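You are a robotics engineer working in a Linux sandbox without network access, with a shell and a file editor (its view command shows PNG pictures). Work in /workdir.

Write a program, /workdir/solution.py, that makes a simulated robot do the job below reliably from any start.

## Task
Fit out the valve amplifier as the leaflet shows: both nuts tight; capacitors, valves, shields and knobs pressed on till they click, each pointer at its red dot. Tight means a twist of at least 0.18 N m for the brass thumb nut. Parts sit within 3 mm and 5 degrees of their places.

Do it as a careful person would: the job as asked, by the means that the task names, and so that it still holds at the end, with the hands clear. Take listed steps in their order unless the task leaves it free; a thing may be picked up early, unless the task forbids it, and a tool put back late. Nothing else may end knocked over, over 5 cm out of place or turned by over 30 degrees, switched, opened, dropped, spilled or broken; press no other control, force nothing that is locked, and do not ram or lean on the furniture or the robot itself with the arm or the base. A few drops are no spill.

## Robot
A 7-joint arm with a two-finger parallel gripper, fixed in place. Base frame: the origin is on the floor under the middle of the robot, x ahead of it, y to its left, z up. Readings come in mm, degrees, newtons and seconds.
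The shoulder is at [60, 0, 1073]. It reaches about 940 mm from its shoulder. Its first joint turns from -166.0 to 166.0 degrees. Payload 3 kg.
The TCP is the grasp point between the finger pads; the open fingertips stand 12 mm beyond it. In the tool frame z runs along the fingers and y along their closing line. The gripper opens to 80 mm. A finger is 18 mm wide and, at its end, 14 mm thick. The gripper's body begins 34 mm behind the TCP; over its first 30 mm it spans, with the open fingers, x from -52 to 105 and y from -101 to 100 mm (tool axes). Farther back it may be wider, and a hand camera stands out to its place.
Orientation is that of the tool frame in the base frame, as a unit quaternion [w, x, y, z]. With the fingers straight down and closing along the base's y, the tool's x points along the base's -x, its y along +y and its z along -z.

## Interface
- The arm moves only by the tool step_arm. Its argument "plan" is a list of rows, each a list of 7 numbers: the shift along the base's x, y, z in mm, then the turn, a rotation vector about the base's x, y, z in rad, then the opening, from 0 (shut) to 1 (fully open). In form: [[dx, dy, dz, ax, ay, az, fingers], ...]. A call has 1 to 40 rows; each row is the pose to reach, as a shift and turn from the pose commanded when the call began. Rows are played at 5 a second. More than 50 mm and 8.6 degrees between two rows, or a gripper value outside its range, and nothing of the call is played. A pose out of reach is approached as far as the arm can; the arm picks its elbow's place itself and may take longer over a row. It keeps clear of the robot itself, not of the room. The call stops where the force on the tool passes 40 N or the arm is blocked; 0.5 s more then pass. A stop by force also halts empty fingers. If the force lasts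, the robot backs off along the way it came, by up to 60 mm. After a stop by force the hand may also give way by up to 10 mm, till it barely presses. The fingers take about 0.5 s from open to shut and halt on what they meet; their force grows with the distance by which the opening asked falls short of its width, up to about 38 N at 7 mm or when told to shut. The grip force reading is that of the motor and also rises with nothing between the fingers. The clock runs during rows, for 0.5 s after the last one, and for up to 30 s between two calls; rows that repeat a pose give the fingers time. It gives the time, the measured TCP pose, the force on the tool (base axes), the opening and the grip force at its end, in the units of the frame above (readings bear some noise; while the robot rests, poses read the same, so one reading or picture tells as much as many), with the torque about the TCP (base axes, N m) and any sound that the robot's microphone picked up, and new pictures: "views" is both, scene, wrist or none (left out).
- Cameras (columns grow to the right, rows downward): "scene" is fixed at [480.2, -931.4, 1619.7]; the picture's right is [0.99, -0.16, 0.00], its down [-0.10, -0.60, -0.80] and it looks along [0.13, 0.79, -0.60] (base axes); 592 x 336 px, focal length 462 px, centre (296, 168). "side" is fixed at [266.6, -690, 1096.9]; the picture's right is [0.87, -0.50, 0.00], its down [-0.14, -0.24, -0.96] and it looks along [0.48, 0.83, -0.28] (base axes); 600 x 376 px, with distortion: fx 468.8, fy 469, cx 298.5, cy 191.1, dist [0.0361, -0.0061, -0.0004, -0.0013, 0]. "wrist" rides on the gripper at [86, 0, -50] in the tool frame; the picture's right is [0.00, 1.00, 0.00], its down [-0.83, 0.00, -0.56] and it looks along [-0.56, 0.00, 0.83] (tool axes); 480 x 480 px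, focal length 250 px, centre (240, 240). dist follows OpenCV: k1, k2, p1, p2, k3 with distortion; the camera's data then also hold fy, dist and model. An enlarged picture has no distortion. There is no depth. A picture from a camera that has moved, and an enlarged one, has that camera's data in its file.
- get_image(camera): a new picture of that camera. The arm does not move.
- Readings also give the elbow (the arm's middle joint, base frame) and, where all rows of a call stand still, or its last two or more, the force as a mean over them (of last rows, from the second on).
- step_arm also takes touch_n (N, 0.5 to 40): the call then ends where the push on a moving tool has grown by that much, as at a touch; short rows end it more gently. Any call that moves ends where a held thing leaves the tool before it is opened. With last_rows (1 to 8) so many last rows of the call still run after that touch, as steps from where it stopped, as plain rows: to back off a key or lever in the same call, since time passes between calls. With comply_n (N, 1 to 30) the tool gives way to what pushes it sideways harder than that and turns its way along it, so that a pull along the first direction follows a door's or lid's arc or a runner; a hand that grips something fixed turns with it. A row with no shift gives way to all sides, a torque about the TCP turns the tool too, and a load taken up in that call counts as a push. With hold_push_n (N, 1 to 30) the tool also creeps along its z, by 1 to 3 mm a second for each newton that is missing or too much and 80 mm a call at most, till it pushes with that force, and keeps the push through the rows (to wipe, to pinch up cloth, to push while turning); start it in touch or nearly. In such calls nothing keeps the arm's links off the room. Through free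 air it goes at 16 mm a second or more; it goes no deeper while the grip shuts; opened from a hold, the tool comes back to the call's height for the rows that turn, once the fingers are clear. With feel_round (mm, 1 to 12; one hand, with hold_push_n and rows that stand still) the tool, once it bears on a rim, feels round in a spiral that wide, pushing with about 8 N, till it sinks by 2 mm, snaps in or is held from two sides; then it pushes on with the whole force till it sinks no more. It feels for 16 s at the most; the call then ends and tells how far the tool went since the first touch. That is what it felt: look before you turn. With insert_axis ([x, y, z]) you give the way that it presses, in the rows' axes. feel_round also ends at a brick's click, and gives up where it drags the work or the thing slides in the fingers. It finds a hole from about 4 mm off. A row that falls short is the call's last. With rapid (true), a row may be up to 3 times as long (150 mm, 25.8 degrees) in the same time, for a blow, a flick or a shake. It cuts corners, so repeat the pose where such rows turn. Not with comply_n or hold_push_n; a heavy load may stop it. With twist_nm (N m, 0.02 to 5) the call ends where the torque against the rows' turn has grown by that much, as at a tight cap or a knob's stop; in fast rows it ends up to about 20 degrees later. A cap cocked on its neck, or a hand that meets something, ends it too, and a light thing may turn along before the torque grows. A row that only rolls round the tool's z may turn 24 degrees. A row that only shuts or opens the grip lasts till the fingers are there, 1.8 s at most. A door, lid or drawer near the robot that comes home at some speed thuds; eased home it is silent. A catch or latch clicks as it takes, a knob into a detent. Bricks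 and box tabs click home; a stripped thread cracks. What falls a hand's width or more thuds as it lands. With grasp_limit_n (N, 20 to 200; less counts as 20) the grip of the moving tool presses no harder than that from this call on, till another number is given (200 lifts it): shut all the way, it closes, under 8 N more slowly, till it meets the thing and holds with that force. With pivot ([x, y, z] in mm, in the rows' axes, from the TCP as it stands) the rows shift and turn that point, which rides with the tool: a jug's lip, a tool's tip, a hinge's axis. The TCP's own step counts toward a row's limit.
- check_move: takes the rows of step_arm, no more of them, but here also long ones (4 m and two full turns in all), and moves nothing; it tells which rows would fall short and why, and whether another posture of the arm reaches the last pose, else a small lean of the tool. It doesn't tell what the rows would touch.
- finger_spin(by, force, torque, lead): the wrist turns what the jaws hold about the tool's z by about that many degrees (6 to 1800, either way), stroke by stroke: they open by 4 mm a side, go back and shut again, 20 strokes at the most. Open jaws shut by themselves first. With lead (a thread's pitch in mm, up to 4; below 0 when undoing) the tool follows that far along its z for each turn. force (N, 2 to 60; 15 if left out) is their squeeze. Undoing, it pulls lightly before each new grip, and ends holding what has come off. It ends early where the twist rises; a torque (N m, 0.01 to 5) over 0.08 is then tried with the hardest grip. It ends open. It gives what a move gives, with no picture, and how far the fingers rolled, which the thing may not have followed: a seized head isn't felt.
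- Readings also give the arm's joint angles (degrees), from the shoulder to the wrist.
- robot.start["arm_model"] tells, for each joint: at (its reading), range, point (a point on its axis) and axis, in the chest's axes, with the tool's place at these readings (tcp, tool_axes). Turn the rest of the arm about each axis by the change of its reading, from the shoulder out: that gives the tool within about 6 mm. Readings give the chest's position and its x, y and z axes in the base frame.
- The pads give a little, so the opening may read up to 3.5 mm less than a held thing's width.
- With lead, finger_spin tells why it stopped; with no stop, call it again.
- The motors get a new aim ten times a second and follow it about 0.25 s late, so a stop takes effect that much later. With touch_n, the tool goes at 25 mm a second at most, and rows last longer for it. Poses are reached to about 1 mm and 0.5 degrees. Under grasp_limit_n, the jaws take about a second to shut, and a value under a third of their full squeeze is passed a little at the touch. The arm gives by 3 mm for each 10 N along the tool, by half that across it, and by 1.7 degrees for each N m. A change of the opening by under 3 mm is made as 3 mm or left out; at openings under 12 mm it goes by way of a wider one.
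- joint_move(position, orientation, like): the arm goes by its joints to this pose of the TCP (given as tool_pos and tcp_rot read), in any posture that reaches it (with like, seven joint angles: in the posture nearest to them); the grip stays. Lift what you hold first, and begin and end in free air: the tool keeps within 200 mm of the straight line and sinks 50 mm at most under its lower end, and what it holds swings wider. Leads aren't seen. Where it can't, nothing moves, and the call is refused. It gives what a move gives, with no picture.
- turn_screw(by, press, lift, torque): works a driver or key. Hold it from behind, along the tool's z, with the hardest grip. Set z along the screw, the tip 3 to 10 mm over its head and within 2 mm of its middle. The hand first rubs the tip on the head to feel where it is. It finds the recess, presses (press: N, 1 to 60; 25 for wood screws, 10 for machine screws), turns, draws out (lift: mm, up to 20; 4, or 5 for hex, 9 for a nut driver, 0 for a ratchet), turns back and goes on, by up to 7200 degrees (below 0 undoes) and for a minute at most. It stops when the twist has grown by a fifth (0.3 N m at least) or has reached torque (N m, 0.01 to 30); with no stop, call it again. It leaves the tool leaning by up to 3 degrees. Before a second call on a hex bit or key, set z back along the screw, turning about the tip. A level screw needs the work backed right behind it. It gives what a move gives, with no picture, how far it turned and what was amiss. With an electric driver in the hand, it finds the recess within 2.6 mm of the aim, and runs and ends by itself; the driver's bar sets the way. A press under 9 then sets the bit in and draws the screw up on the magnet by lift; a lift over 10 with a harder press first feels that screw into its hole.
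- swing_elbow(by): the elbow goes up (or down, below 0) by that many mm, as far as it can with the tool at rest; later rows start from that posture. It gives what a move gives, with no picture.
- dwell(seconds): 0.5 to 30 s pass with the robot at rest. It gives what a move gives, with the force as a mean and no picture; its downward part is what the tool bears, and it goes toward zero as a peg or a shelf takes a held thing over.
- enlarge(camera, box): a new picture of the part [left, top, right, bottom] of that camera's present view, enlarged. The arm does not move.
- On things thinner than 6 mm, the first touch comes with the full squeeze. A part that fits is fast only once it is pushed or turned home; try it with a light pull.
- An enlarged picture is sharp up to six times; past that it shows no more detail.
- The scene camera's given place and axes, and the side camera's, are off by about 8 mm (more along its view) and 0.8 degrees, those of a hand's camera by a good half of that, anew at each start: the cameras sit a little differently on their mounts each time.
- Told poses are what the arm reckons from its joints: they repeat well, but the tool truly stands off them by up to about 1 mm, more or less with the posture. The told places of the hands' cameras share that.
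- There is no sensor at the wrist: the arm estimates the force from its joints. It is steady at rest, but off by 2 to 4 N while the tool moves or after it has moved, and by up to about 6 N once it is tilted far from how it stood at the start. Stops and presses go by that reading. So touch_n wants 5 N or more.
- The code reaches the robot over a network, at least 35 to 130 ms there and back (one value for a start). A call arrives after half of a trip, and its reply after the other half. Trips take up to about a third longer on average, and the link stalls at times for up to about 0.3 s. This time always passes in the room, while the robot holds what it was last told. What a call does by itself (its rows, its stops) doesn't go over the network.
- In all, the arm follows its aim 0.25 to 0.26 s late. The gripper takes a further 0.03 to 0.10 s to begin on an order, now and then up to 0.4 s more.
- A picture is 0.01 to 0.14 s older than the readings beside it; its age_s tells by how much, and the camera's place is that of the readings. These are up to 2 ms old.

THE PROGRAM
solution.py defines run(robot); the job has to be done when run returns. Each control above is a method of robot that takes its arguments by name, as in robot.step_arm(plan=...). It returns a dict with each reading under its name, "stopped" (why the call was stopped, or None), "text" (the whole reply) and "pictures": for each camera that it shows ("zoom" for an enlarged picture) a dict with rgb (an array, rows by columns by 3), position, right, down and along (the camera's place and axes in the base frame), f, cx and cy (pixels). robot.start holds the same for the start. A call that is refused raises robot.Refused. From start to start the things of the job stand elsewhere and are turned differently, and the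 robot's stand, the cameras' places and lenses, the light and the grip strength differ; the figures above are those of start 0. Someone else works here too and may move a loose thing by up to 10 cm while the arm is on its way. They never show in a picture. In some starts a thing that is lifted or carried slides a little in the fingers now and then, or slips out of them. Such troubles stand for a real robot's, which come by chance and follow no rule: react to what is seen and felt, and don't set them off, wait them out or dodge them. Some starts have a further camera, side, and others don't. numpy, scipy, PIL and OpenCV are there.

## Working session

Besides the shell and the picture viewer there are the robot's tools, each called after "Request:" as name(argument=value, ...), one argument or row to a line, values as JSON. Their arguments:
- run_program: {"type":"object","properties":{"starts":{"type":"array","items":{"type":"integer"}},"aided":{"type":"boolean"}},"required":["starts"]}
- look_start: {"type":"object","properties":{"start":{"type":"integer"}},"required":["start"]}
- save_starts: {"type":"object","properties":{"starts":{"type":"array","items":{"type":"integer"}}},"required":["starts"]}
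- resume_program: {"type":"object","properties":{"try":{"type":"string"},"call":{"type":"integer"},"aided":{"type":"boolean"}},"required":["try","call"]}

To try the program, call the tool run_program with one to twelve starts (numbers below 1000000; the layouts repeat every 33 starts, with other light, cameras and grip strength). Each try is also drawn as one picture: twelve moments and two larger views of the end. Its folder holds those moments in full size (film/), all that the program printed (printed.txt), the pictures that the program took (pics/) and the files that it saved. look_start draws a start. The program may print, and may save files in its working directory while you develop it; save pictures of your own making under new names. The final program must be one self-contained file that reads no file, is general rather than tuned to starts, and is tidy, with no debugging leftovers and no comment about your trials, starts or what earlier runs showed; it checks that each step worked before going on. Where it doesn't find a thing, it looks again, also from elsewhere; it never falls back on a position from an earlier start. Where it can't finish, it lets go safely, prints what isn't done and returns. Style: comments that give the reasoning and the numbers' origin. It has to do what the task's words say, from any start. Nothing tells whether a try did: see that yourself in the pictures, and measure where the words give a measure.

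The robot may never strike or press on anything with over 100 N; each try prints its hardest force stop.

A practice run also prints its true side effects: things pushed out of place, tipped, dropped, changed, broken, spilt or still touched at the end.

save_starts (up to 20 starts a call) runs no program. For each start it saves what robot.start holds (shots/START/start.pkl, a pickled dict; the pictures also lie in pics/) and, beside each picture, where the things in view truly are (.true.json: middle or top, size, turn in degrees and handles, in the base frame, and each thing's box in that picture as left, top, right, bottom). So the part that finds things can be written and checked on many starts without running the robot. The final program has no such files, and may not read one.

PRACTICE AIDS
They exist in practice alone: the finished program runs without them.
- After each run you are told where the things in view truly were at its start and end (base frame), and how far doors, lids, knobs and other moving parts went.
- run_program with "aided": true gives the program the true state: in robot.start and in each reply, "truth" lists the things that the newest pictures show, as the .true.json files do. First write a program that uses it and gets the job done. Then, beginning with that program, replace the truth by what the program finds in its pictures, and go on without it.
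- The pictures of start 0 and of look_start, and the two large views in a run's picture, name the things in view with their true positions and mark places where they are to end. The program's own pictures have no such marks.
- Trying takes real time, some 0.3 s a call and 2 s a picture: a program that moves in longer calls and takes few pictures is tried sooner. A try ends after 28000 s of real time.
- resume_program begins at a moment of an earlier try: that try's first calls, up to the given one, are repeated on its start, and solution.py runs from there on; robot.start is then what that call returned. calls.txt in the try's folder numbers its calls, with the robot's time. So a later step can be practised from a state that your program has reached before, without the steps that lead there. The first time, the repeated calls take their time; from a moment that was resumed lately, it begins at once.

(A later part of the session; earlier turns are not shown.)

```bash
cd /workdir; cat src/b_model.py src/c_see.py
```

```text
# ---------------------------------------------------------------------------------------------
# The things, as measured in enlarged pictures. A shape is a turned profile, see outline(); an
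# edge sign of 1 says brighter outside, -1 brighter inside, 0 either.
# ---------------------------------------------------------------------------------------------

# The chassis' frame: origin in the middle of the deck, x from the knobs to the transformers.
DECK_HALF = (100, 160)
CHEEK = 12
DECK_HEIGHT = 52
BOLTS = [(60, -115), (60, 115)]
CLIPS = [(62, -30), (62, 30)]
BLACK_SOCKETS = [(-4, -75), (-4, 0)]
BROWN_SOCKET = [(-4, 75)]
SMALL_SOCKETS = [(-66, 19), (-66, 72), (-66, 125)]
SHAFTS = [(-66, -131), (-66, -83), (-66, -35)]
RED_DOTS = [(x + 18.4, y) for x, y in SHAFTS]
DECK_MARKS = [
    (BOLTS, [(29.6, 0.25, 1, None)]),
    (BLACK_SOCKETS + BROWN_SOCKET, [(16.5, 0, 1, 1), (16.5, 10, 1, None), (9.7, 10, 1, None)]),
    (SMALL_SOCKETS, [(11.1, 0, 0, 0), (11.1, 8, 0, None), (6.2, 8, 1, None)]),
    (RED_DOTS, [(2.1, 0.3, 1, None)]),
]
# What stands proud of the deck: places, radius, height.
FITTINGS = [(BOLTS, 3, 57), (CLIPS, 15, 12), (BLACK_SOCKETS + BROWN_SOCKET, 16.5, 10),
            (SMALL_SOCKETS, 11, 8), (SHAFTS, 3, 17)]

# The two wooden trays; a tray's frame has its origin in the middle of its floor.
TRAY_HALF = (145, 115)
TRAY_FLOOR = 5
RIM_WIDTH = 5
RIM_HEIGHT = 7
# The rings in which the valves stand in their tray.
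RINGS = [([(34, y) for y in (-72, 0, 72)], 14.3, 5), ([(-34, y) for y in (-72, 0, 72)], 10.9, 5)]

# A colour is measured against the deck's: least and most brightness, log red/green, log blue/green.
WOOD = (0.45, 1.0, 0.13, -0.23)
STEEL = (0.5, 1.5, -0.01, 0.08)
DOME = (0.45, 0.8, -0.01, 0.03)
ANODE = (0.3, 0.6, -0.03, 0.08)
HOLE = (0.0, 0.3, None, None)
BRASS = (0.28, 1.0, 0.24, -0.77)
RED = (0.25, 0.7, 0.9, 0.0)
ORANGE = (0.2, 0.45, 0.55, -0.6)
BLUE = (0.25, 0.65, -0.45, 0.58)
BLACK = (0.1, 0.38, 0.02, 0.06)
BROWN = (0.2, 0.5, 0.43, -0.39)
LAMINATE = (0.15, 0.75, 0.01, 0.07)


@dataclass(eq=False)
class Kind:
    """A sort of part. seat and entry are the heights of its foot over the deck when it is home and
    when it first meets its fitting, grip is the TCP's height over its foot when it is fitted, and
    waists are heights at which it can be gripped when it lies. A tint is a ring on the part
    (radius, height, on its flank?) with the colour there; there are those that show when the part
    stands, when it lies and, unless it cannot or is alike both ways, when it stands on its head."""
    name: str
    places: list
    seat: float
    entry: float
    grip: float
    waists: tuple
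    shape: list
    standing: list
    lying: list
    headlong: list = None
    inside: tuple = ()
    mouth: float = None

    def __post_init__(self):
        self.height = self.shape[-1][1]
        self.radius = max(row[0] for row in self.shape)
        self.clicks = self.places is not BOLTS
        self.mouth = self.mouth or self.entry
        self.squat = self.height < 2 * self.radius
        self.surface = shape_surface(self.shape)

    def drawing(self, eye, spacing=1.5):
        return joined(outline(shape, eye, spacing) for shape in (self.shape, *self.inside))

    def tints(self, axis):
        return self.lying if abs(axis[2]) < 0.7 else self.standing if axis[2] > 0 else self.headlong or self.standing


def shape_surface(shape):
    """Points all over a turned shape, some 3 mm apart."""
    profile = [(0, shape[0][1]), *[row[:2] for row in shape], (0, shape[-1][1])]
    rings = []
    for (r0, z0), (r1, z1) in zip(profile, profile[1:]):
        for t in np.arange(0, 1, 3 / max(3, math.hypot(r1 - r0, z1 - z0))):
            r, z = r0 + t * (r1 - r0), z0 + t * (z1 - z0)
            a = np.linspace(0, 2 * np.pi, max(4, int(2 * r)), endpoint=False)
            rings.append(np.c_[r * np.cos(a), r * np.sin(a), z + 0 * a])
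    return np.concatenate(rings)


TRANSFORMER = Kind(
    "transformer", BOLTS, 0, 57, 28, (18, 24),
    [(4.05, 0, 0, None), (28.9, 0, 1, 1), (29.15, 11.9, -1, 0), (29.2, 24.2, 1, 1), (29, 36.1, 0, None),
     (4.05, 36.1, 1, None)],
    [(29, 18, True, ORANGE), (12, 36, False, LAMINATE), (24, 36, False, LAMINATE)],
    [(29, 6, True, LAMINATE), (29, 18, True, ORANGE), (29, 30, True, LAMINATE)])
DISC = Kind(
    "clamp disc", BOLTS, 36, 57, 13.5, (4,),
    [(3.55, 0, 0, None), (19.9, 0, 0, 0), (19.95, 8, 0, None), (3.55, 8, 1, None)],
    [(9, 8, False, STEEL), (16, 8, False, STEEL), (0, 8, False, HOLE)],
    [(20, 4, True, STEEL)])
NUT = Kind(
    "thumb nut", BOLTS, 44, 57, 15, (13, 8),
    [(3.3, 0, 0, None), (7.5, 0, 0, 0), (7.5, 5.1, 0, None), (13.8, 5.1, 0, 0), (14, 14.3, None, None),
     (13.55, 15, 0, None), (3.3, 15, 1, None)],
    [(9, 15, False, BRASS), (0, 15, False, HOLE)],
    [(14, 10, True, BRASS)],
    [(11, 5, False, BRASS), (0, 0, False, HOLE)])
CAPACITOR = Kind(
    "capacitor", CLIPS, 0.5, 12, 46, (40, 30, 20, 10),
    [(11.5, 0, None, None), (12.3, 0.9, 1, 1), (12.45, 39.55, -1, None), (12.45, 42.75, 1, 1),
     (12.45, 48.75, 0, None), (11.2, 50, None, None), (9.45, 50, -1, None)],
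    [(12.4, 24, True, (0.2, 0.55, -0.12, 0.4)), (5, 50, False, STEEL)],
    [(12.4, z, True, BLUE) for z in (6, 20, 34)])
POWER_VALVE = Kind(
    "power valve", BLACK_SOCKETS, 1.5, 10, 62, (62, 50, 20),
    [(9.6, 0, None, 0), (9.6, 8.8, None, None), (15.1, 8.8, 1, 1), (15.2, 29.5, -1, None),
     (14.5, 30, None, 0), (14.5, 70.1, None, 0), (8.6, 78.6, None, 0), (1.8, 82.7, None, None)],
    [(15.4, 15, True, (0.1, 0.38, 0.12, -0.15)), (7, 79, False, DOME)],
    [(15.2, 13, True, BLACK), (15.2, 25, True, BLACK), (6, 44, True, ANODE), (6, 60, True, ANODE)])
RECTIFIER = Kind(
    "rectifier", BROWN_SOCKET, 1.5, 10, 61, (58, 20),
    [(9.6, 0, None, 0), (9.6, 8.5, None, None), (14.95, 8.5, 1, 1), (15.1, 28.6, -1, None),
     (13.9, 32.1, None, 0), (17.8, 53.4, None, 0), (13.5, 80.5, None, 0), (7.85, 89, None, 0),
     (2.1, 93.1, None, None)],
    [(15.4, 18, True, BROWN), (7, 89, False, DOME)],
    [(15, 13, True, BROWN), (15, 25, True, BROWN), (6, 46, True, ANODE), (6, 66, True, ANODE)])
SMALL_VALVE = Kind(
    "small valve", SMALL_SOCKETS, 1.5, 8, 40, (38, 28, 18),
    [(6, 0, None, 0), (6, 8.06, None, None), (10.26, 8.06, 0, 0), (10.3, 44.3, None, 0), (6.1, 52.7, None, 0),
     (1.5, 57, None, None)],
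    [(9.5, 3.5, True, (0.1, 0.55, None, None)), (5, 53, False, DOME)],
    [(5, z, True, ANODE) for z in (18, 28, 38)],
    inside=([(6.3, 16, None, 0), (6.3, 41, None, None)],))
SHIELD = Kind(
    "shield", SMALL_SOCKETS, 0, 58.5, 55, (52, 40, 25),
    [(11.6, 0, 0, None), (12.9, 0, 0, 0), (12.9, 10.5, 0, 0), (12.9, 62, 0, None), (6.9, 62, 1, None)],
    [(10, 62, False, STEEL), (3, 62, False, HOLE)],
    [(12.9, z, True, STEEL) for z in (6, 22, 40, 56)],
    mouth=8)
KNOB = Kind(
    "knob", SHAFTS, 3.5, 17, 20, (15, 8),
    [(3.2, 0, 0, None), (11.9, 0, 1, 1), (11.9, 13.1, 1, None), (11.9, 14.3, -1, 1), (11.95, 18.5, 0, None),
     (10.5, 20, 0, None)],
    [(7.5, 20, False, RED)],
    [(11.9, 4, True, RED), (11.9, 10, True, RED), (11.9, 17, True, RED)],
    [(7.5, 0, False, RED), (0, 0, False, (0.0, 0.3, None, None))])
# In the leaflet's order.
KINDS = [TRANSFORMER, DISC, NUT, CAPACITOR, POWER_VALVE, RECTIFIER, SMALL_VALVE, SHIELD, KNOB]


@dataclass(eq=False)
class Part:
    kind: Kind
    foot: np.ndarray
    axis: np.ndarray = field(default_factory=UP.copy)

    def at(self, height):
        return self.foot + height * self.axis

    @classmethod
    def round(cls, kind, middle, axis):
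        return cls(kind, middle - kind.height / 2 * axis, axis)

    @property
    def middle(self):
        return self.at(self.kind.height / 2)

    @property
    def lean(self):
        return math.degrees(math.acos(np.clip(self.axis[2], -1, 1)))

    @property
    def upright(self):
        return self.lean < 1

    def reversed(self):
        return Part(self.kind, self.at(self.kind.height), -self.axis)

    def surface(self):
        return self.kind.surface @ axes_along(self.axis).T + self.foot

    def corners(self, margin):
        """Those of a box round the part."""
        r = self.kind.radius + margin
        box = itertools.product((-r, r), (-r, r), (-margin / 2, self.kind.height + margin / 2))
        return np.array(list(box)) @ axes_along(self.axis).T + self.foot

    def contains(self, points, margin=0.0):
        along = (points - self.middle) @ self.axis
        across = np.linalg.norm(points - self.middle - along[..., None] * self.axis, axis=-1)
        return (abs(along) < self.kind.height / 2 + margin) & (across < self.kind.radius + margin)

    def clashes(self, others):
        """Whether it is where another part is. Only a shield can be round a small valve."""
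        return any(other.contains(self.middle) and (self.kind, other.kind) != (SHIELD, SMALL_VALVE) for other in others)

    def hides(self, eye, points):
        axes = axes_along(self.axis)
        rays, eye = (points - eye) @ axes, (eye - self.foot) @ axes
        with np.errstate(divide="ignore", invalid="ignore"):
            a, b = -eye[2] / rays[..., 2], (self.kind.height - eye[2]) / rays[..., 2]
            first, last = np.minimum(a, b), np.minimum(np.maximum(a, b), 1)
            nearest = np.clip(-(rays[..., :2] @ eye[:2]) / (rays[..., :2] ** 2).sum(-1), first, last)
        return (first < last) & (apart(rays * nearest[..., None], -eye) < self.kind.radius + 1)


class Slab:
    """The chassis or a tray: its pose (x, y and z of the middle of the face on which things stand,
    and its yaw), that face's half sizes, points all over its walls, and the posts that stand on it."""

    def __init__(self, pose, half, depth, walls, posts):
        self.pose, self.half, self.depth, self.posts = np.array(pose, float), np.array(half), depth, posts
        self.points = np.concatenate(walls + [shape_surface([(radius, 0), (radius, height)]) + [*place, 0]
                                              for places, radius, height in posts for place in places])

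    def at(self, place, z=0.0):
        return self.pose[:3] + rot_z(self.pose[3]) @ [*place, z]

    def local(self, points):
        return (points - self.pose[:3]) @ rot_z(self.pose[3])

    def covers(self, points, margin=0.0):
        return (abs(self.local(points)[..., :2]) < self.half + margin).all(-1)

    def surface(self):
        return self.points @ rot_z(self.pose[3]).T + self.pose[:3]

    def hides(self, eye, points):
        eye = self.local(eye)
        return crosses_box(eye, self.local(points) - eye, np.r_[-self.half, -self.depth], np.r_[self.half, -2])


def frame(half, z, spacing=3.0):
    """Points round a level rectangle, with their tangents."""
    corners = np.array([(half[0] * sx, half[1] * sy, z) for sx, sy in ((1, -1), (1, 1), (-1, 1), (-1, -1))])
    points, tangents = [], []
    for a, b in zip(corners, np.roll(corners, -1, 0)):
        length = np.linalg.norm(b - a)
        points.append(np.linspace(a, b, int(length / spacing), endpoint=False))
        tangents.append(np.tile((b - a) / length, (len(points[-1]), 1)))
    return np.concatenate(points), np.concatenate(tangents)


def make_chassis(pose):
    """The cheeks at the deck's two ends stand 3 mm proud of it."""
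    half = (DECK_HALF[0], DECK_HALF[1] + CHEEK)
    walls = [frame(half, z, 5)[0] for z in range(0, -DECK_HEIGHT, -6)]
    cheeks = [frame((half[0], CHEEK / 2), 3)[0] + [0, side * (half[1] - CHEEK / 2), 0] for side in (-1, 1)]
    return Slab(pose, half, DECK_HEIGHT, walls + cheeks, FITTINGS)


def make_tray(pose, rings=()):
    rim = [frame(np.subtract(TRAY_HALF, inward), z)[0] for inward in (0, RIM_WIDTH) for z in (2, RIM_HEIGHT)]
    return Slab(pose, TRAY_HALF, TRAY_FLOOR, rim, rings)


# ---------------------------------------------------------------------------------------------
# Seeing: the drawn outlines of a thing are laid onto the edges in the hand camera's pictures.
# ---------------------------------------------------------------------------------------------

# The hand camera's mount as the data sheet gives it (columns: right, down, along).
MOUNT_AT = np.array([86.0, 0.0, -50.0])
MOUNT_AXES = np.array([[0, 1, 0], [-0.8273, 0, -0.5617], [-0.5617, 0, 0.8273]]).T
# The middle of the picture's part that the fingers leave free, as a direction in tool axes.
GAZE = np.array([-0.319, 0.0, 0.948])


class View:
    """One picture of the hand camera, with the camera's true place."""

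    def __init__(self, picture, mount_error, gap):
        self.rgb = np.asarray(picture["rgb"], np.float32)
        self.f = picture["f"]
        # The told centre counts from the first pixel's corner, arrays from its middle.
        self.centre = np.array([picture["cx"], picture["cy"]]) - 0.5
        told = np.array([picture["right"], picture["down"], picture["along"]], float).T
        self.told_axes = Rotation.from_matrix(told).as_matrix()
        self.told_eye = np.array(picture["position"], float)
        self.tool_axes = self.told_axes @ MOUNT_AXES.T
        self.tcp = self.told_eye - self.tool_axes @ MOUNT_AT
        self.gap = gap
        self.maps = {}
        self.correct(mount_error)

    def derived(self, key, make):
        """A picture made from this one, made only once."""
        if key not in self.maps:
            self.maps[key] = make()
        return self.maps[key]

    def correct(self, error):
        """The mount's error is a shift and a turn in the camera's own axes."""
        self.eye = self.told_eye + self.told_axes @ error[:3]
        self.axes = self.told_axes @ turn(error[3:6])

    def project(self, points):
        d = (points - self.eye) @ self.axes
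        return self.centre + self.f * d[..., :2] / np.maximum(d[..., 2:], 1.0)

    def ground(self, z):
        """Where the camera's gaze meets that height."""
        ray = self.tool_axes @ GAZE
        return self.eye + ray * (z - self.eye[2]) / ray[2]

    def sample(self, uv, image=None):
        flat = uv.reshape(-1, 2).astype(np.float32)
        # OpenCV takes maps of under 32767 a side, so the list is folded into rows.
        folded = np.resize(flat, (len(flat) // 1024 + 1, 1024, 2))
        out = cv2.remap(self.rgb if image is None else image, folded, None, cv2.INTER_LINEAR,
                        borderMode=cv2.BORDER_REPLICATE).reshape(folded.size // 2, -1)
        return out[:len(flat)].reshape(uv.shape[:-1] + out.shape[1:])

    def shows(self, points, others=()):
        """Which points are in the picture, hidden neither by the hand nor by the other things."""
        uv = self.project(points)
        ok = ((uv > 3) & (uv < np.array(self.rgb.shape[1::-1]) - 4)).all(-1)
        rays = (points - self.eye) @ self.tool_axes
        eye = (self.eye - self.tcp) @ self.tool_axes
        # The hand's body ends 20 mm to the camera's side of the TCP and 30 mm behind it.
        ok &= eye[2] + rays[..., 2] * (eye[0] - 20) / np.maximum(-rays[..., 0], 1e-6) > -30
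        for side in (-1, 1):
            inner = side * (self.gap / 2 - 1.5)
            for depth, z0, z1 in ((17, -8, 13.5), (27, -40, -2)):
                y0, y1 = sorted((inner, inner + side * depth))
                ok &= ~crosses_box(eye, rays, np.array([-10.5, y0, z0]), np.array([10.5, y1, z1]))
        for other in others:
            ok[ok] = ~other.hides(self.eye, points[ok])
        return ok

    def normals(self, points, tangents):
        uv = self.project(points)
        along = self.project(points + 0.1 * tangents) - uv
        along /= np.linalg.norm(along, axis=-1, keepdims=True) + 1e-9
        return uv, np.stack([-along[..., 1], along[..., 0]], -1)

    def edges(self, uv, normals, signs, window):
        """The clearest edge within so many pixels across each outline point: its offset, and
        its strength in grey levels a pixel. A sign says which side has to be the brighter."""
        steps = np.arange(-window - 2, window + 2.01, 0.5)
        line = uv[:, None] + normals[:, None] * steps[:, None]
        beside = normals[:, None, ::-1] * [1, -1]
        strip = sum(self.sample(line + k * beside) for k in (-1, 0, 1)) / 3
        slope = 2 * ndimage.gaussian_filter1d(strip, 1.4, axis=1, order=1, mode="nearest")
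        strength = np.linalg.norm(slope, axis=2) / math.sqrt(3)
        peak = (strength >= np.roll(strength, 1, 1)) & (strength > np.roll(strength, -1, 1))
        peak &= (slope.sum(2) * signs[:, None] >= 0) & (abs(steps) <= window)
        # Of edges that are both clear, the nearer one is the likelier.
        merit = peak * np.sqrt(strength) * np.exp(-(steps / window) ** 2)
        k = np.clip(merit.argmax(1), 1, len(steps) - 2)
        before, at, after = (strength[np.arange(len(k)), k + d] for d in (-1, 0, 1))
        offset = steps[k] + 0.25 * (after - before) / np.maximum(2 * at - before - after, 1e-6)
        return offset, at * peak.any(1)


def outline(shape, eye, spacing):
    """Points, tangents and edge signs of a turned shape as seen from the eye (shape's frame).
    The shape is its profile out over the foot, up, and in over the top: rows of radius, height,
    sign of the rim there and sign of the flank after it (None: nothing to be seen there)."""
    rho, facing = math.hypot(eye[0], eye[1]) + 1e-6, math.atan2(eye[1], eye[0])
    profile = [(0, shape[0][1]), *[row[:2] for row in shape], (0, shape[-1][1])]
    limits = []
    for (r0, z0), (r1, z1) in zip(profile, profile[1:]):
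        # A flank faces the eye where the cosine of the angle round from it exceeds this.
        if z1 == z0:
            limits.append(-2.0 if (r0 - r1) * (eye[2] - z0) > 0 else 2.0)
        else:
            limits.append((r0 + (r1 - r0) * (eye[2] - z0) / (z1 - z0)) / rho)
    points, tangents, signs = [np.zeros((0, 3))], [np.zeros((0, 3))], [np.zeros(0)]
    for i, (r, z, rim, flank) in enumerate(shape):
        if rim is not None or z > 0.8 * shape[-1][1]:
            a = np.linspace(-np.pi, np.pi, max(8, int(2 * np.pi * r / spacing)), endpoint=False)
            # A rounded shoulder has no rim, but shows where it turns away from the eye.
            least, most = sorted(limits[i:i + 2])
            a = a[(np.cos(a) > least) & (np.cos(a) < (most if rim is None else 2))] + facing
            points.append(np.c_[r * np.cos(a), r * np.sin(a), z + 0 * a])
            tangents.append(np.c_[-np.sin(a), np.cos(a), 0 * a])
            # The signs of the end faces' rims hold for a look from above only.
            signs.append((rim or 0) * (eye[2] > shape[-1][1] or 2 < z < shape[-1][1] - 2) + 0 * a)
        if flank is not None and abs(limits[i + 1]) < 0.95:
            r1, z1 = shape[i + 1][:2]
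            n = max(1, int((z1 - z) / spacing))
            for side in (-1, 1):
                a = facing + side * math.acos(limits[i + 1])
                foot = np.array([r * math.cos(a), r * math.sin(a), z])
                rise = np.array([r1 * math.cos(a), r1 * math.sin(a), z1]) - foot
                points.append(foot + np.outer((np.arange(n) + 0.5) / n, rise))
                tangents.append(np.tile(side * rise / np.linalg.norm(rise), (n, 1)))
                signs.append(np.full(n, float(flank)))
    points, tangents, signs = np.concatenate(points), np.concatenate(tangents), np.concatenate(signs)
    # A wider piece of the shape may hide a narrower one.
    to_eye = (eye - points) / np.linalg.norm(eye - points, axis=1, keepdims=True)
    way = points[:, None] + to_eye[:, None] * np.array([2, 4, 7, 11, 16])[:, None]
    radii, heights = np.transpose(profile)
    seen = (np.hypot(way[..., 0], way[..., 1]) > np.interp(way[..., 2], heights, radii) - 0.7).all(1)
    return points[seen], tangents[seen], signs[seen]


def joined(outlines):
    return tuple(np.concatenate(column) for column in zip(*outlines))


def edge_match(views, drawing, axes, origins, blur, others=()):
    """How well the drawing lies on edges, give or take the blur, with its origin at each of these
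    places; they have to lie close together. It gives align() a start where a guess is too rough."""
    middle = origins.mean(0)
    total, count = np.zeros(len(origins)), 1e-6
    for view in views:
        points, tangents, signs = drawing((view.eye - middle) @ axes)
        points, tangents = points @ axes.T, tangents @ axes.T
        keep = view.shows(points + middle, others)
        if keep.any():
            _, normals = view.normals(points[keep] + middle, tangents[keep])
            width = round(max(0.7, blur * view.f / np.linalg.norm(view.eye - middle)), 1)
            soft = view.derived(width, lambda: cv2.GaussianBlur(view.rgb, (0, 0), width))
            uv = view.project(origins[:, None] + points[keep])
            slope = view.sample(uv + width * normals, soft) - view.sample(uv - width * normals, soft)
            # An edge differs from a slow change of shade in being steeper than what lies beside it.
            wide = view.sample(uv + 3 * width * normals, soft) - view.sample(uv - 3 * width * normals, soft)
            step = np.maximum(np.linalg.norm(slope, axis=2) - np.linalg.norm(wide - slope, axis=2) / 2, 0)
            total += (step / (step + 8) * (slope.sum(2) * signs[keep] >= 0)).sum(1)
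            count += keep.sum()
    return total / count


def align(views, drawing, pose, x, windows, others=(), spread=None, error_of=None):
    """Adjust x till the drawing lies on the pictures' edges. drawing(eye) gives an outline,
    pose(x) its axes and origin, and error_of(x), if given, the camera's mount error. The edges
    are sought within ever smaller windows (mm). spread says how far each x may be expected to
    move. Returns x and the share of the visible outline that met an edge."""
    x = first = np.array(x, float)
    spread = np.full(len(x), 100.0) if spread is None else np.array(spread, float)

    def misfit(x):
        axes, origin = pose(x)
        parts = []
        for view, points, found, normals in matches:
            if error_of:
                view.correct(error_of(x))
            parts.append(((view.project(points @ axes.T + origin) - found) * normals).sum(1))
        return np.concatenate(parts)

    for window in windows:
        axes, origin = pose(x)
        matches, weights, sizes, expected = [], [], [], 0
        for view in views:
            points, tangents, signs = drawing((view.eye - origin) @ axes)
            keep = view.shows(points @ axes.T + origin, others)
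            if not keep.any():
                continue
            points = points[keep]
            uv, normals = view.normals(points @ axes.T + origin, tangents[keep] @ axes.T)
            pixel = np.median((points @ axes.T + origin - view.eye) @ view.axes[:, 2]) / view.f
            offset, strength = view.edges(uv, normals, signs[keep], max(1.5, round(2 * window / pixel) / 2))
            # Grain alone makes slopes of 1 to 2 grey levels a pixel.
            ok = strength > 2.0
            matches.append((view, points[ok], (uv + offset[:, None] * normals)[ok], normals[ok]))
            weights.append(np.minimum(strength[ok] / 10, 1))
            sizes.append(np.full(ok.sum(), pixel))
            expected += len(points)
        if sum(map(len, weights)) < 12:
            return x, 0.0
        weights, sizes = np.concatenate(weights), np.concatenate(sizes)
        scale = np.maximum(0.4, window / sizes / 4)
        for _ in range(3):
            # Gauss-Newton, with stray edges weighed down (Cauchy).
            r = misfit(x)
            slopes = np.array([(misfit(x + d) - r) / 0.01 for d in 0.01 * np.eye(len(x))])
            w = weights / (1 + (r / scale) ** 2)
            x = x - np.linalg.solve((slopes * w) @ slopes.T + np.diag(spread ** -2),
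                                    (slopes * w) @ r + (x - first) / spread ** 2)
        r = misfit(x)
    return x, float((abs(r) < np.maximum(1.0, 0.4 / sizes)).sum() / expected)


def level_pose(x):
    """Axes and origin of a thing that stands level: x, y, z and yaw."""
    return rot_z(x[3]), np.asarray(x[:3], float)
```

```bash
cd /workdir; cat src/d_find.py debug.py pr2.py lg.sh ed.py kv.py; cat tmp/e4.py; ls runs
```

```text
# ---------------------------------------------------------------------------------------------
# Finding the chassis and the trays
# ---------------------------------------------------------------------------------------------

def deck_drawing(eye):
    pieces = []
    for places, shape in DECK_MARKS:
        for x, y in places:
            points, tangents, signs = outline(shape, eye - [x, y, 0], 2.0)
            pieces.append((points + [x, y, 0], tangents, signs))
    return joined(pieces)


def tray_drawing(eye):
    """The rim's two upper edges, and the feet of those of its walls that face the eye."""
    pieces = []
    for inward, z, facing in ((0, RIM_HEIGHT, 0), (RIM_WIDTH, RIM_HEIGHT, 0), (0, -TRAY_FLOOR, 1), (RIM_WIDTH, 0, -1)):
        points, tangents = frame(np.subtract(TRAY_HALF, inward), z, 5)
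        seen = facing * np.cross(eye - points, tangents)[:, 2] >= 0
        pieces.append((points[seen], tangents[seen], np.zeros(seen.sum())))
    return joined(pieces)


def fine_detail(image):
    """Takes out grain and the slow changes of the light."""
    return cv2.GaussianBlur(image, (0, 0), 1.0) - cv2.GaussianBlur(image, (0, 0), 8.0)


def deck_sketch(x, y):
    """The deck is light, with dark pads, sockets and cheeks."""
    sketch = np.full(x.shape, 0.55)
    sketch[(abs(x) < DECK_HALF[0]) & (abs(y) < DECK_HALF[1] + CHEEK)] = 0.2
    sketch[(abs(x) < DECK_HALF[0]) & (abs(y) < DECK_HALF[1])] = 1.0
    for places, radius in ((BOLTS, 29), (BLACK_SOCKETS + BROWN_SOCKET, 17), (SMALL_SOCKETS, 6)):
        for px, py in places:
            sketch[np.hypot(x - px, y - py) < radius] = 0.1
    return sketch


def tray_sketch(x, y):
    return (abs(x) < TRAY_HALF[0]) & (abs(y) < TRAY_HALF[1])


def match_sketch(sketch, places, flat):
    """Poses at which the sketch best fits a picture that was laid flat over a grid of places
    3 mm apart: (match, pose) for each yaw."""
    found, square = [], grid(np.zeros(3), 186, 3)
    for yaw in range(-40, 41, 4):
        x, y, _ = np.moveaxis(square @ rot_z(yaw), 2, 0)
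        matches = cv2.matchTemplate(fine_detail(flat), fine_detail(sketch(x, y).astype(np.float32)),
                                    cv2.TM_CCOEFF_NORMED)
        _, match, _, (j, i) = cv2.minMaxLoc(matches)
        found.append((match, [*places[i + len(square) // 2, j + len(square) // 2], yaw]))
    return found


def find_deck(view, heights, others=()):
    """The chassis' pose from one picture, and the share of its marks that are seen there."""
    found = []
    for z in heights:
        places = grid(np.r_[view.ground(np.mean(heights))[:2], z], 480, 3)
        found += match_sketch(deck_sketch, places, view.sample(view.project(places)).mean(2))
    fits = [align([view], deck_drawing, level_pose, pose, (7, 4, 2, 1), others)
            for _, pose in sorted(found, reverse=True)[:3]]
    return max(fits, key=lambda fit: fit[1])


def find_tray(views, white, middle, others):
    """The pose of a tray within 200 mm of the middle, and the share of its rim that is seen there."""
    places = grid(middle, 390, 3)
    wood = sum(view.sample(view.project(places), tint_map(view, white, WOOD))[..., 0] * view.shows(places)
               for view in views)
    _, pose = max(match_sketch(tray_sketch, places, wood))
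    pose, _ = align(views, tray_drawing, level_pose, pose, (8, 4, 2), others, [9, 9, 0.1, 3])
    # The rim's edges lie close together and may be taken for one another.
    fits = [align(views, tray_drawing, level_pose, [*origin, pose[3]], (2, 1, 1), others, [3, 3, 0.1, 1])
            for origin in grid(pose[:3], 4, 4).reshape(-1, 3)]
    return max(fits, key=lambda fit: fit[1])


def solve_mount(views, poses):
    """The camera's mount error and the chassis' pose that agree with all views, from the poses
    that the single views gave. Also returns the share of the marks that then meet an edge."""
    marks = np.array([(x, y, 0) for x, y in BOLTS + SHAFTS + SMALL_SOCKETS])
    seen = [view.project(marks @ rot_z(pose[3]).T + pose[:3]) for view, pose in zip(views, poses)]
    # The data sheet's figures for the mount: some mm, most along the view, and half a degree.
    spread = np.array([50, 50, 50, 10, 4, 4, 6, 0.6, 0.6, 0.6])
    first = np.r_[np.median(poses, axis=0), np.zeros(6)]

    def misfit(x):
        for view in views:
            view.correct(x[4:])
        points = marks @ rot_z(x[3]).T + x[:3]
        return np.r_[np.ravel([v.project(points) - uv for v, uv in zip(views, seen)]), (x - first) / spread]

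    x = least_squares(misfit, first).x
    x, share = align(views, deck_drawing, level_pose, x, (4, 2, 1, 1), spread=spread,
                     error_of=lambda x: x[4:])
    return x[4:], x[:4], share


def deck_colour(views, chassis):
    """The colour of the bare deck: the white that all other colours are measured against."""
    bare = np.array([chassis.at((x, y)) for x in (-35, 25) for y in range(-140, 141, 10)])
    return np.median(np.concatenate([v.sample(v.project(bare[v.shows(bare)])) for v in views]), axis=0)


# ---------------------------------------------------------------------------------------------
# Finding parts: colour gives the candidates, the outline their pose, and both together a score.
# ---------------------------------------------------------------------------------------------

def best_first(scored):
    return sorted(scored, key=lambda one: -one[0])


def tint_map(view, white, colour):
    """How well each pixel fits a colour, from 0 to 1."""
    def make():
        rgb = view.rgb / white + 0.03
        least, most, red, blue = colour
        light = rgb.mean(2)
        miss = ((light - np.clip(light, least, most)) / 0.12) ** 2
        if red is not None:
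            # Strong colours change more with the light than greys do.
            tolerance = 0.09 + 0.25 * math.hypot(red, blue)
            miss += ((np.log(rgb[..., 0] / rgb[..., 1]) - red) ** 2
                     + (np.log(rgb[..., 2] / rgb[..., 1]) - blue) ** 2) / tolerance ** 2
        return np.exp(-miss / 2).astype(np.float32)

    return view.derived(colour, make)


def tint_match(views, white, kind, feet, axis, others):
    """How well the colours fit a part with that axis and its foot at each of these places."""
    total, count = np.zeros(len(feet)), np.zeros(len(feet))
    axes, tints = axes_along(axis), kind.tints(axis)
    uppermost = feet + kind.height * axis * (0.5 if tints is kind.lying else axis[2] > 0)
    for view in views:
        seen = view.shows(uppermost, others) & view.shows(feet + kind.height / 4 * axis)
        to_eye = (view.eye - feet[seen]) @ axes
        facing = np.arctan2(to_eye[:, 1], to_eye[:, 0])[:, None]
        match = np.ones(seen.sum())
        for r, z, on_flank, colour in tints:
            a = facing + (np.array([-0.7, 0, 0.7]) if on_flank else np.arange(6 if r else 1) * np.pi / 3)
            points = feet[seen, None] + np.dstack([r * np.cos(a), r * np.sin(a), z + 0 * a]) @ axes.T
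            fit = view.sample(view.project(points), tint_map(view, white, colour)).mean((1, 2))
            if on_flank:
                # From under 15 degrees off its axis a flank hardly shows.
                fit[np.hypot(to_eye[:, 0], to_eye[:, 1]) < 0.27 * abs(to_eye[:, 2])] = 0.6
            match *= fit
        total[seen] += match ** (1 / len(tints))
        count[seen] += 1
    # What only one of several pictures shows is less sure.
    return total / np.maximum(count, min(len(views), 1.3))


def fit_part(views, white, part, others, windows, spread):
    """Aligns a part whose pose is known give or take the spread (across, in height, in lean).
    Returns it, the share of its outline that is seen, and the fit of its colours."""
    kind, axes = part.kind, axes_along(part.axis)

    def pose(x):
        turned = axes @ turn([*x[3:], 0])
        return turned, part.middle + x[:3] - kind.height / 2 * turned[:, 2]

    x, share = align(views, kind.drawing, pose, np.zeros(5), windows, others, np.repeat(spread, (2, 1, 2)))
    turned, foot = pose(x)
    tint = tint_match(views, white, kind, foot[None], turned[:, 2], others)[0]
    return Part(kind, foot, turned[:, 2]), share, tint


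def nudge(views, part, half, others):
    """The part moved, on its level and within half, to where its outline lies on the most edges."""
    feet = grid(part.foot, half, half / 7).reshape(-1, 3)
    match = edge_match(views, part.kind.drawing, axes_along(part.axis), feet, half / 14, others)
    return Part(part.kind, feet[(match - 1e-6 * apart(feet, part.foot)).argmax()], part.axis)


def fit_standing(view, white, part, others):
    """Like fit_part(), for a close view of a part that stands within some mm of the guess. A rim
    or a shadow beside it may catch the outline, so the best of several beginnings counts."""
    guesses = [Part(part.kind, foot) for foot in grid(part.foot, 2.5, 2.5).reshape(-1, 3)]
    fits = [fit_part([view], white, guess, others, (2, 1, 0.6), (3, 0.05, 0.01))
            for guess in guesses + [nudge([view], part, 8, others)]]
    return max(fits, key=lambda fit: fit[1] * min(fit[2] + 0.5, 0.9))


def standing_candidates(views, white, kind, axis, ground, weight, others):
    """Where parts of this kind may stand, on their feet or heads, on a grid of places 2.5 mm apart."""
    feet = ground.reshape(-1, 3) + kind.height * (axis[2] < 0) * UP
    match = tint_match(views, white, kind, feet, axis, others).reshape(weight.shape) * weight
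    match = ndimage.gaussian_filter(match, 0.8)
    peaks = np.flatnonzero((match == ndimage.maximum_filter(match, 7)) & (match > 0.3))
    # A part gives a lone peak, whereas a rim or a cable gives a ridge.
    around = ndimage.maximum_filter(match, footprint=abs(np.hypot(*np.mgrid[-6:7, -6:7]) - 5.5) < 0.6)
    peaks = peaks[np.argsort((0.7 * around - match).ravel()[peaks])][:16]
    return [nudge(views, Part(kind, feet[k], axis), 10, others) for k in peaks]


def lying_candidates(views, white, kind, ground, weight, others):
    """Where parts of this kind may lie, on the same grid and at every tenth degree of heading."""
    middles = ground[weight > 0] + kind.radius * UP
    # An outline changes little within a patch 100 mm wide.
    patches = np.unique(middles // [100, 100, 20], axis=0, return_inverse=True)[1].ravel()
    found = []
    for heading in range(0, 360, 10):
        axis = direction(heading, 90)
        feet = middles - kind.height / 2 * axis
        match = tint_match(views, white, kind, feet, axis, [])
        for patch in np.unique(patches[match > 0.25]):
            ks = np.flatnonzero((patches == patch) & (match > 0.25))
            edges = edge_match(views, lambda eye: kind.drawing(eye, 6), axes_along(axis), feet[ks], 1.5, others)
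            merit = edges * np.sqrt(match[ks])
            found += [(merit[k], Part(kind, feet[ks[k]], axis)) for k in np.argsort(-merit)[:3]]
    best = []
    for _, part in best_first(found):
        if len(best) < 12 and all(apart(part.middle, p.middle) > 10 or part.axis @ p.axis < 0.9 for p in best):
            best.append(part)
    return best


def poses_near(views, white, part, others, shift, swing, steps):
    """The part at leans of up to so many steps of swing from its own, each at its best place within
    twice as many steps of shift, as (merit, part), the best first."""
    kind, found = part.kind, []
    middles = np.concatenate([grid(part.middle + k * shift * UP, 2 * steps * shift, shift).reshape(-1, 3)
                              for k in range(-2, 3)])
    for a, b in itertools.product(range(-steps, steps + 1), repeat=2):
        axis = axes_along(part.axis) @ turn([a * swing, b * swing, 0]) @ UP
        feet = middles - kind.height / 2 * axis
        merit = np.sqrt(tint_match(views, white, kind, feet, axis, [])) * edge_match(
            views, lambda eye: kind.drawing(eye, 2 + shift), axes_along(axis), feet, shift / 2, others)
        found.append((merit.max(), Part(kind, feet[merit.argmax()], axis)))
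    return best_first(found)


def refine(views, white, part, others):
    """The score and pose of a part from close views, where a guess at it may be 12 mm and 30 degrees
    off and the wrong way round. Edges of glass and bright steel are faint and easily mistaken,
    so the alignment is begun from the best few of many poses."""
    fits = []
    for way in (part, part.reversed()):
        guesses = poses_near(views, white, way, others, 2.2, 10, 3)
        for kept, shift, swing in ((12, 1.4, 4), (6, 1.0, 3), (4, 0.6, 2), (3, 0.4, 1)):
            guesses = best_first(poses_near(views, white, guess, others, shift, swing, 1)[0]
                                 for _, guess in guesses[:kept])
        for _, guess in guesses:
            fitted, share, tint = fit_part(views, white, guess, others, (1, 0.6, 0.5), (2, 2, 4))
            fits.append((share * tint, fitted))
    return best_first(fits)[0]


def find_pointer(view, foot):
    """The bearing of the white bar on a knob's top. The bar is raised, so it is seen shifted from
    the knob's middle; its direction is taken from its own middle line."""
    radii = np.linspace(4.8, 9.4, 16)

    def light(angle, across):
        points = np.dstack(np.broadcast_arrays(radii[:, None], across, KNOB.height + 0.5))
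        # The knob is red, so the bar stands out best in green and blue.
        return view.sample(view.project(foot + points @ rot_z(angle).T))[..., 1:].mean(2)

    angle = max(range(0, 360, 3), key=lambda angle: light(angle, np.linspace(-1, 1, 5)).mean())
    across = np.linspace(-2.8, 2.8, 57)
    for _ in range(3):
        strip = light(angle, across)
        dark, bright = np.percentile(strip, (15, 90))
        weight = np.clip((strip - dark) / (bright - dark + 1e-6), 0.35, 0.65) - 0.3499
        angle += math.degrees(math.atan(np.polyfit(radii, weight @ across / weight.sum(1), 1)[0]))
    return wrap(angle)

# ---- development only ----
import pickle, traceback
np.set_printoptions(precision=2,suppress=True,linewidth=200)
_L=open('log.txt','w'); _K=[]; _S=dict(n=0,clock=0,truth={})
def _f(a):
    if isinstance(a,(float,np.floating)): return f'{a:.2f}'
    return str(a)
def log(*a): _L.write(f"{_S['n']:4d} {_S['clock']:6.0f} "+' '.join(_f(x) for x in a)+'\n'); _L.flush()
def keep(tag,view=None,**kw):
    if view is not None:
        kw['view']={k:(v.astype(np.uint8) if k=='rgb' else v) for k,v in view.__dict__.items() if k!='maps'}
    _K.append(dict(tag=tag,n=_S['n'],truth=_S.get('last'),**kw))
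def spy():
    r=_S['robot'].get_image(camera='scene')
    if r.get('truth'): keep('truth')
class _Spy:
    def __init__(s,r): s._r=r; s.start=r.start; s.Refused=r.Refused; s._raw=open('raw.txt','w')
    def __getattr__(s,name):
        f=getattr(s._r,name)
        def g(**kw):
            r=f(**kw); _S['n']+=1; _S['clock']=r.get('clock',_S['clock'])
            t=[l for l in r['text'].split('\n') if not l.startswith(('clock','tool_pos','tcp_rot','wrist_force','ft_torque','finger_gap','gripper_force','joint','elbow','chest','truth','mean force'))]
            s._raw.write(f"{_S['n']} {_S['clock']} {name} { {k:v for k,v in kw.items() if k!='plan'} } {r.get('tool_pos')} F{r.get('wrist_force')} T{r.get('ft_torque')} g{r.get('finger_gap')} j{r.get('joint angles')} {t}\n"); s._raw.flush()
            if 'heard' in r['text'] and 'snap' not in r['text']: log('HEARD',t)
            if 'out of reach' in r['text']: log('REACH',t)
            if r.get('truth'): _S['last']=r['truth']
            return r
        return g
_run=run
def run(robot):
    _S['robot']=_Spy(robot)
    try: _run(_S['robot'])
    except Exception: log(traceback.format_exc()); raise
    finally: pickle.dump(_K,open('keep.pkl','wb'))
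_CP={}
def checkpoint(job):
    sc=job.scene
    _CP[_S['n']]=dict(mount=job.arm.mount_error,white=job.lookout.white,chassis=sc.chassis.pose,trays=[t.pose.copy() for t in sc.trays],
        loose=[(p.kind.name,p.foot,p.axis) for p in sc.loose],fitted=[(k.name,p) for k,p in sc.fitted],
        drawn=job.drawn_tray and (sc.trays.index(job.drawn_tray[0]),job.drawn_tray[1]),offsets=job.arm.offsets)
    pickle.dump(_CP,open('cp.pkl','wb'))
def restore(robot,c):
    job=Job(robot); sc=job.scene; KN={k.name:k for k in KINDS}; A=np.array
    job.arm.mount_error=A(c['mount']); job.lookout.white=A(c['white'],np.float32); sc.chassis=make_chassis(c['chassis'])
    sc.trays=[make_tray(p,RINGS*bool(p[1]>c['chassis'][1])) for p in c['trays']]
    sc.loose=[Part(KN[k],A(f),A(a)) for k,f,a in c['loose']]; sc.fitted=[(KN[k],tuple(p)) for k,p in c['fitted']]
    job.drawn_tray=c['drawn'] and (sc.trays[c['drawn'][0]],A(c['drawn'][1])); job.arm.offsets=[A(o) for o in c['offsets']]
    job.arm.play([(job.arm.aim,job.arm.axes)],views='wrist'); return job
# usage: pr2.py run call [extra code file] -> builds a solution that resumes from that checkpoint
import pickle,sys,os,numpy as np
run,n=sys.argv[1],int(sys.argv[2]); CP=pickle.load(open(f'/workdir/runs/{run}/cp.pkl','rb'))
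n=max(k for k in CP if k<=n)
def L(x):
    if isinstance(x,np.ndarray): return x.tolist()
    if isinstance(x,(list,tuple)): return [L(y) for y in x]
    if isinstance(x,dict): return {k:L(v) for k,v in x.items()}
    return x
code=f"_C={L(CP[n])!r}\n"+(open(sys.argv[3]).read() if len(sys.argv)>3 else '')+'''
def _run(robot):
    job=restore(robot,_C)
    globals().get('_exp',Job.do_rest)(job)
'''
open('/workdir/tmp/x.py','w').write(code); os.system('sh /workdir/build.sh tmp/x.py'); off=len(open(f'/workdir/runs/{run}/calls.txt').readlines())-len(open(f'/workdir/runs/{run}/raw.txt').readlines()); print('resume at',n+off,'fitted',len(CP[n]['fitted']))
cut -c1-${2:-150} /workdir/runs/$1*/log.txt | grep -v -E " (found|chassis|down|deck|known|gripped|bring|plan|close|spun|DONE) " | sed 's/stopped in row [0-9]*: the force on.*/touch/; s/\[.chest.*//; s/\[.elbow.*//'
def sub(f,a,b,c=1):
    f='/workdir/src/'+f; s=open(f).read(); assert a in s,(f,a); open(f,'w').write(s.replace(a,b,c))
exec(open('/workdir/dev.py').read())
def loadk(run):
    K=pickle.load(open(f'/workdir/runs/{run}/keep.pkl','rb'))
    for k in K:
        if 'view' in k:
            v=View.__new__(View); v.__dict__.update(k['view']); v.maps={}; v.rgb=v.rgb.astype(np.float32); k['view']=v
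    return K
def lab(img,t):
    img=np.ascontiguousarray(img.astype(np.uint8)); cv2.putText(img,t,(3,14),0,0.45,(255,0,255),1); return img
KN={k.name:k for k in KINDS}
def kpose(k):
    v=k['view']
    if k['tag']=='held':
        return v.tool_axes@hand_axes(0,k['tilt']).T, v.tcp+v.tool_axes@k['foot']
    return np.eye(3),k['foot']
import re as _re
def nums(s): return [float(x) for x in _re.findall(r'-?\d+\.?\d*',s)]
def calib(run):
    for l in open(f'/workdir/runs/{run}/log.txt'):
        if 'calibrated' in l:
            n=nums(l[l.index('calibrated'):]); return np.array(n[:6]),np.array(n[6:10])
def pic(run,f,err,gap=80):
    j=json.load(open(f[:-4]+'.json')); j['rgb']=np.array(Image.open(f).convert('RGB')); return View(j,err,gap)
def wrist(run):
    err,deck=calib(run); return [pic(run,f,err) for f in sorted(glob.glob(f'/workdir/runs/{run}/pics/*_wrist.png'))],deck
def _exp(job):
    arm,scene,lk=job.arm,job.scene,job.lookout
    for place in SHIELD.places:
        job.bring(place,job.take(SHIELD,place)); job.put_on()
        for g in (31,36,41,46,51):
            arm.grip(g); log('open',g,arm.gap,arm.reply['wrist_force'],arm.tcp,arm.reply['gripper_force'])
            keep('open',view=arm.zoom(scene.seated(SHIELD,place).corners(25)))
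        scene.hold=None
        arm.move(arm.aim+35*UP,pace=5,touch_n=8)
        v,seen=lk.seat_look(SHIELD,place)
        if not seen: return
        job.press_top(scene.seated(SHIELD,place)); scene.fitted.append((SHIELD,place))
003_start0
004_start0
005_start0
006_start0
007_start0
008_start0
009_start0
010_start0
011_start0
012_start0
013_start34
013_start35
013_start36
013_start37
013_start38
013_start39
013_start40
013_start41
013_start42
013_start43
013_start44
013_start45
014_start0
015_start0
016_start0
017_start1
017_start10
017_start2
017_start5
018_start2
019_start2
020_start2
021_start5
022_start10
023_start1
024_start1
025_start1
026_start1
027_start0
027_start10
027_start2
027_start5
028_start0
```

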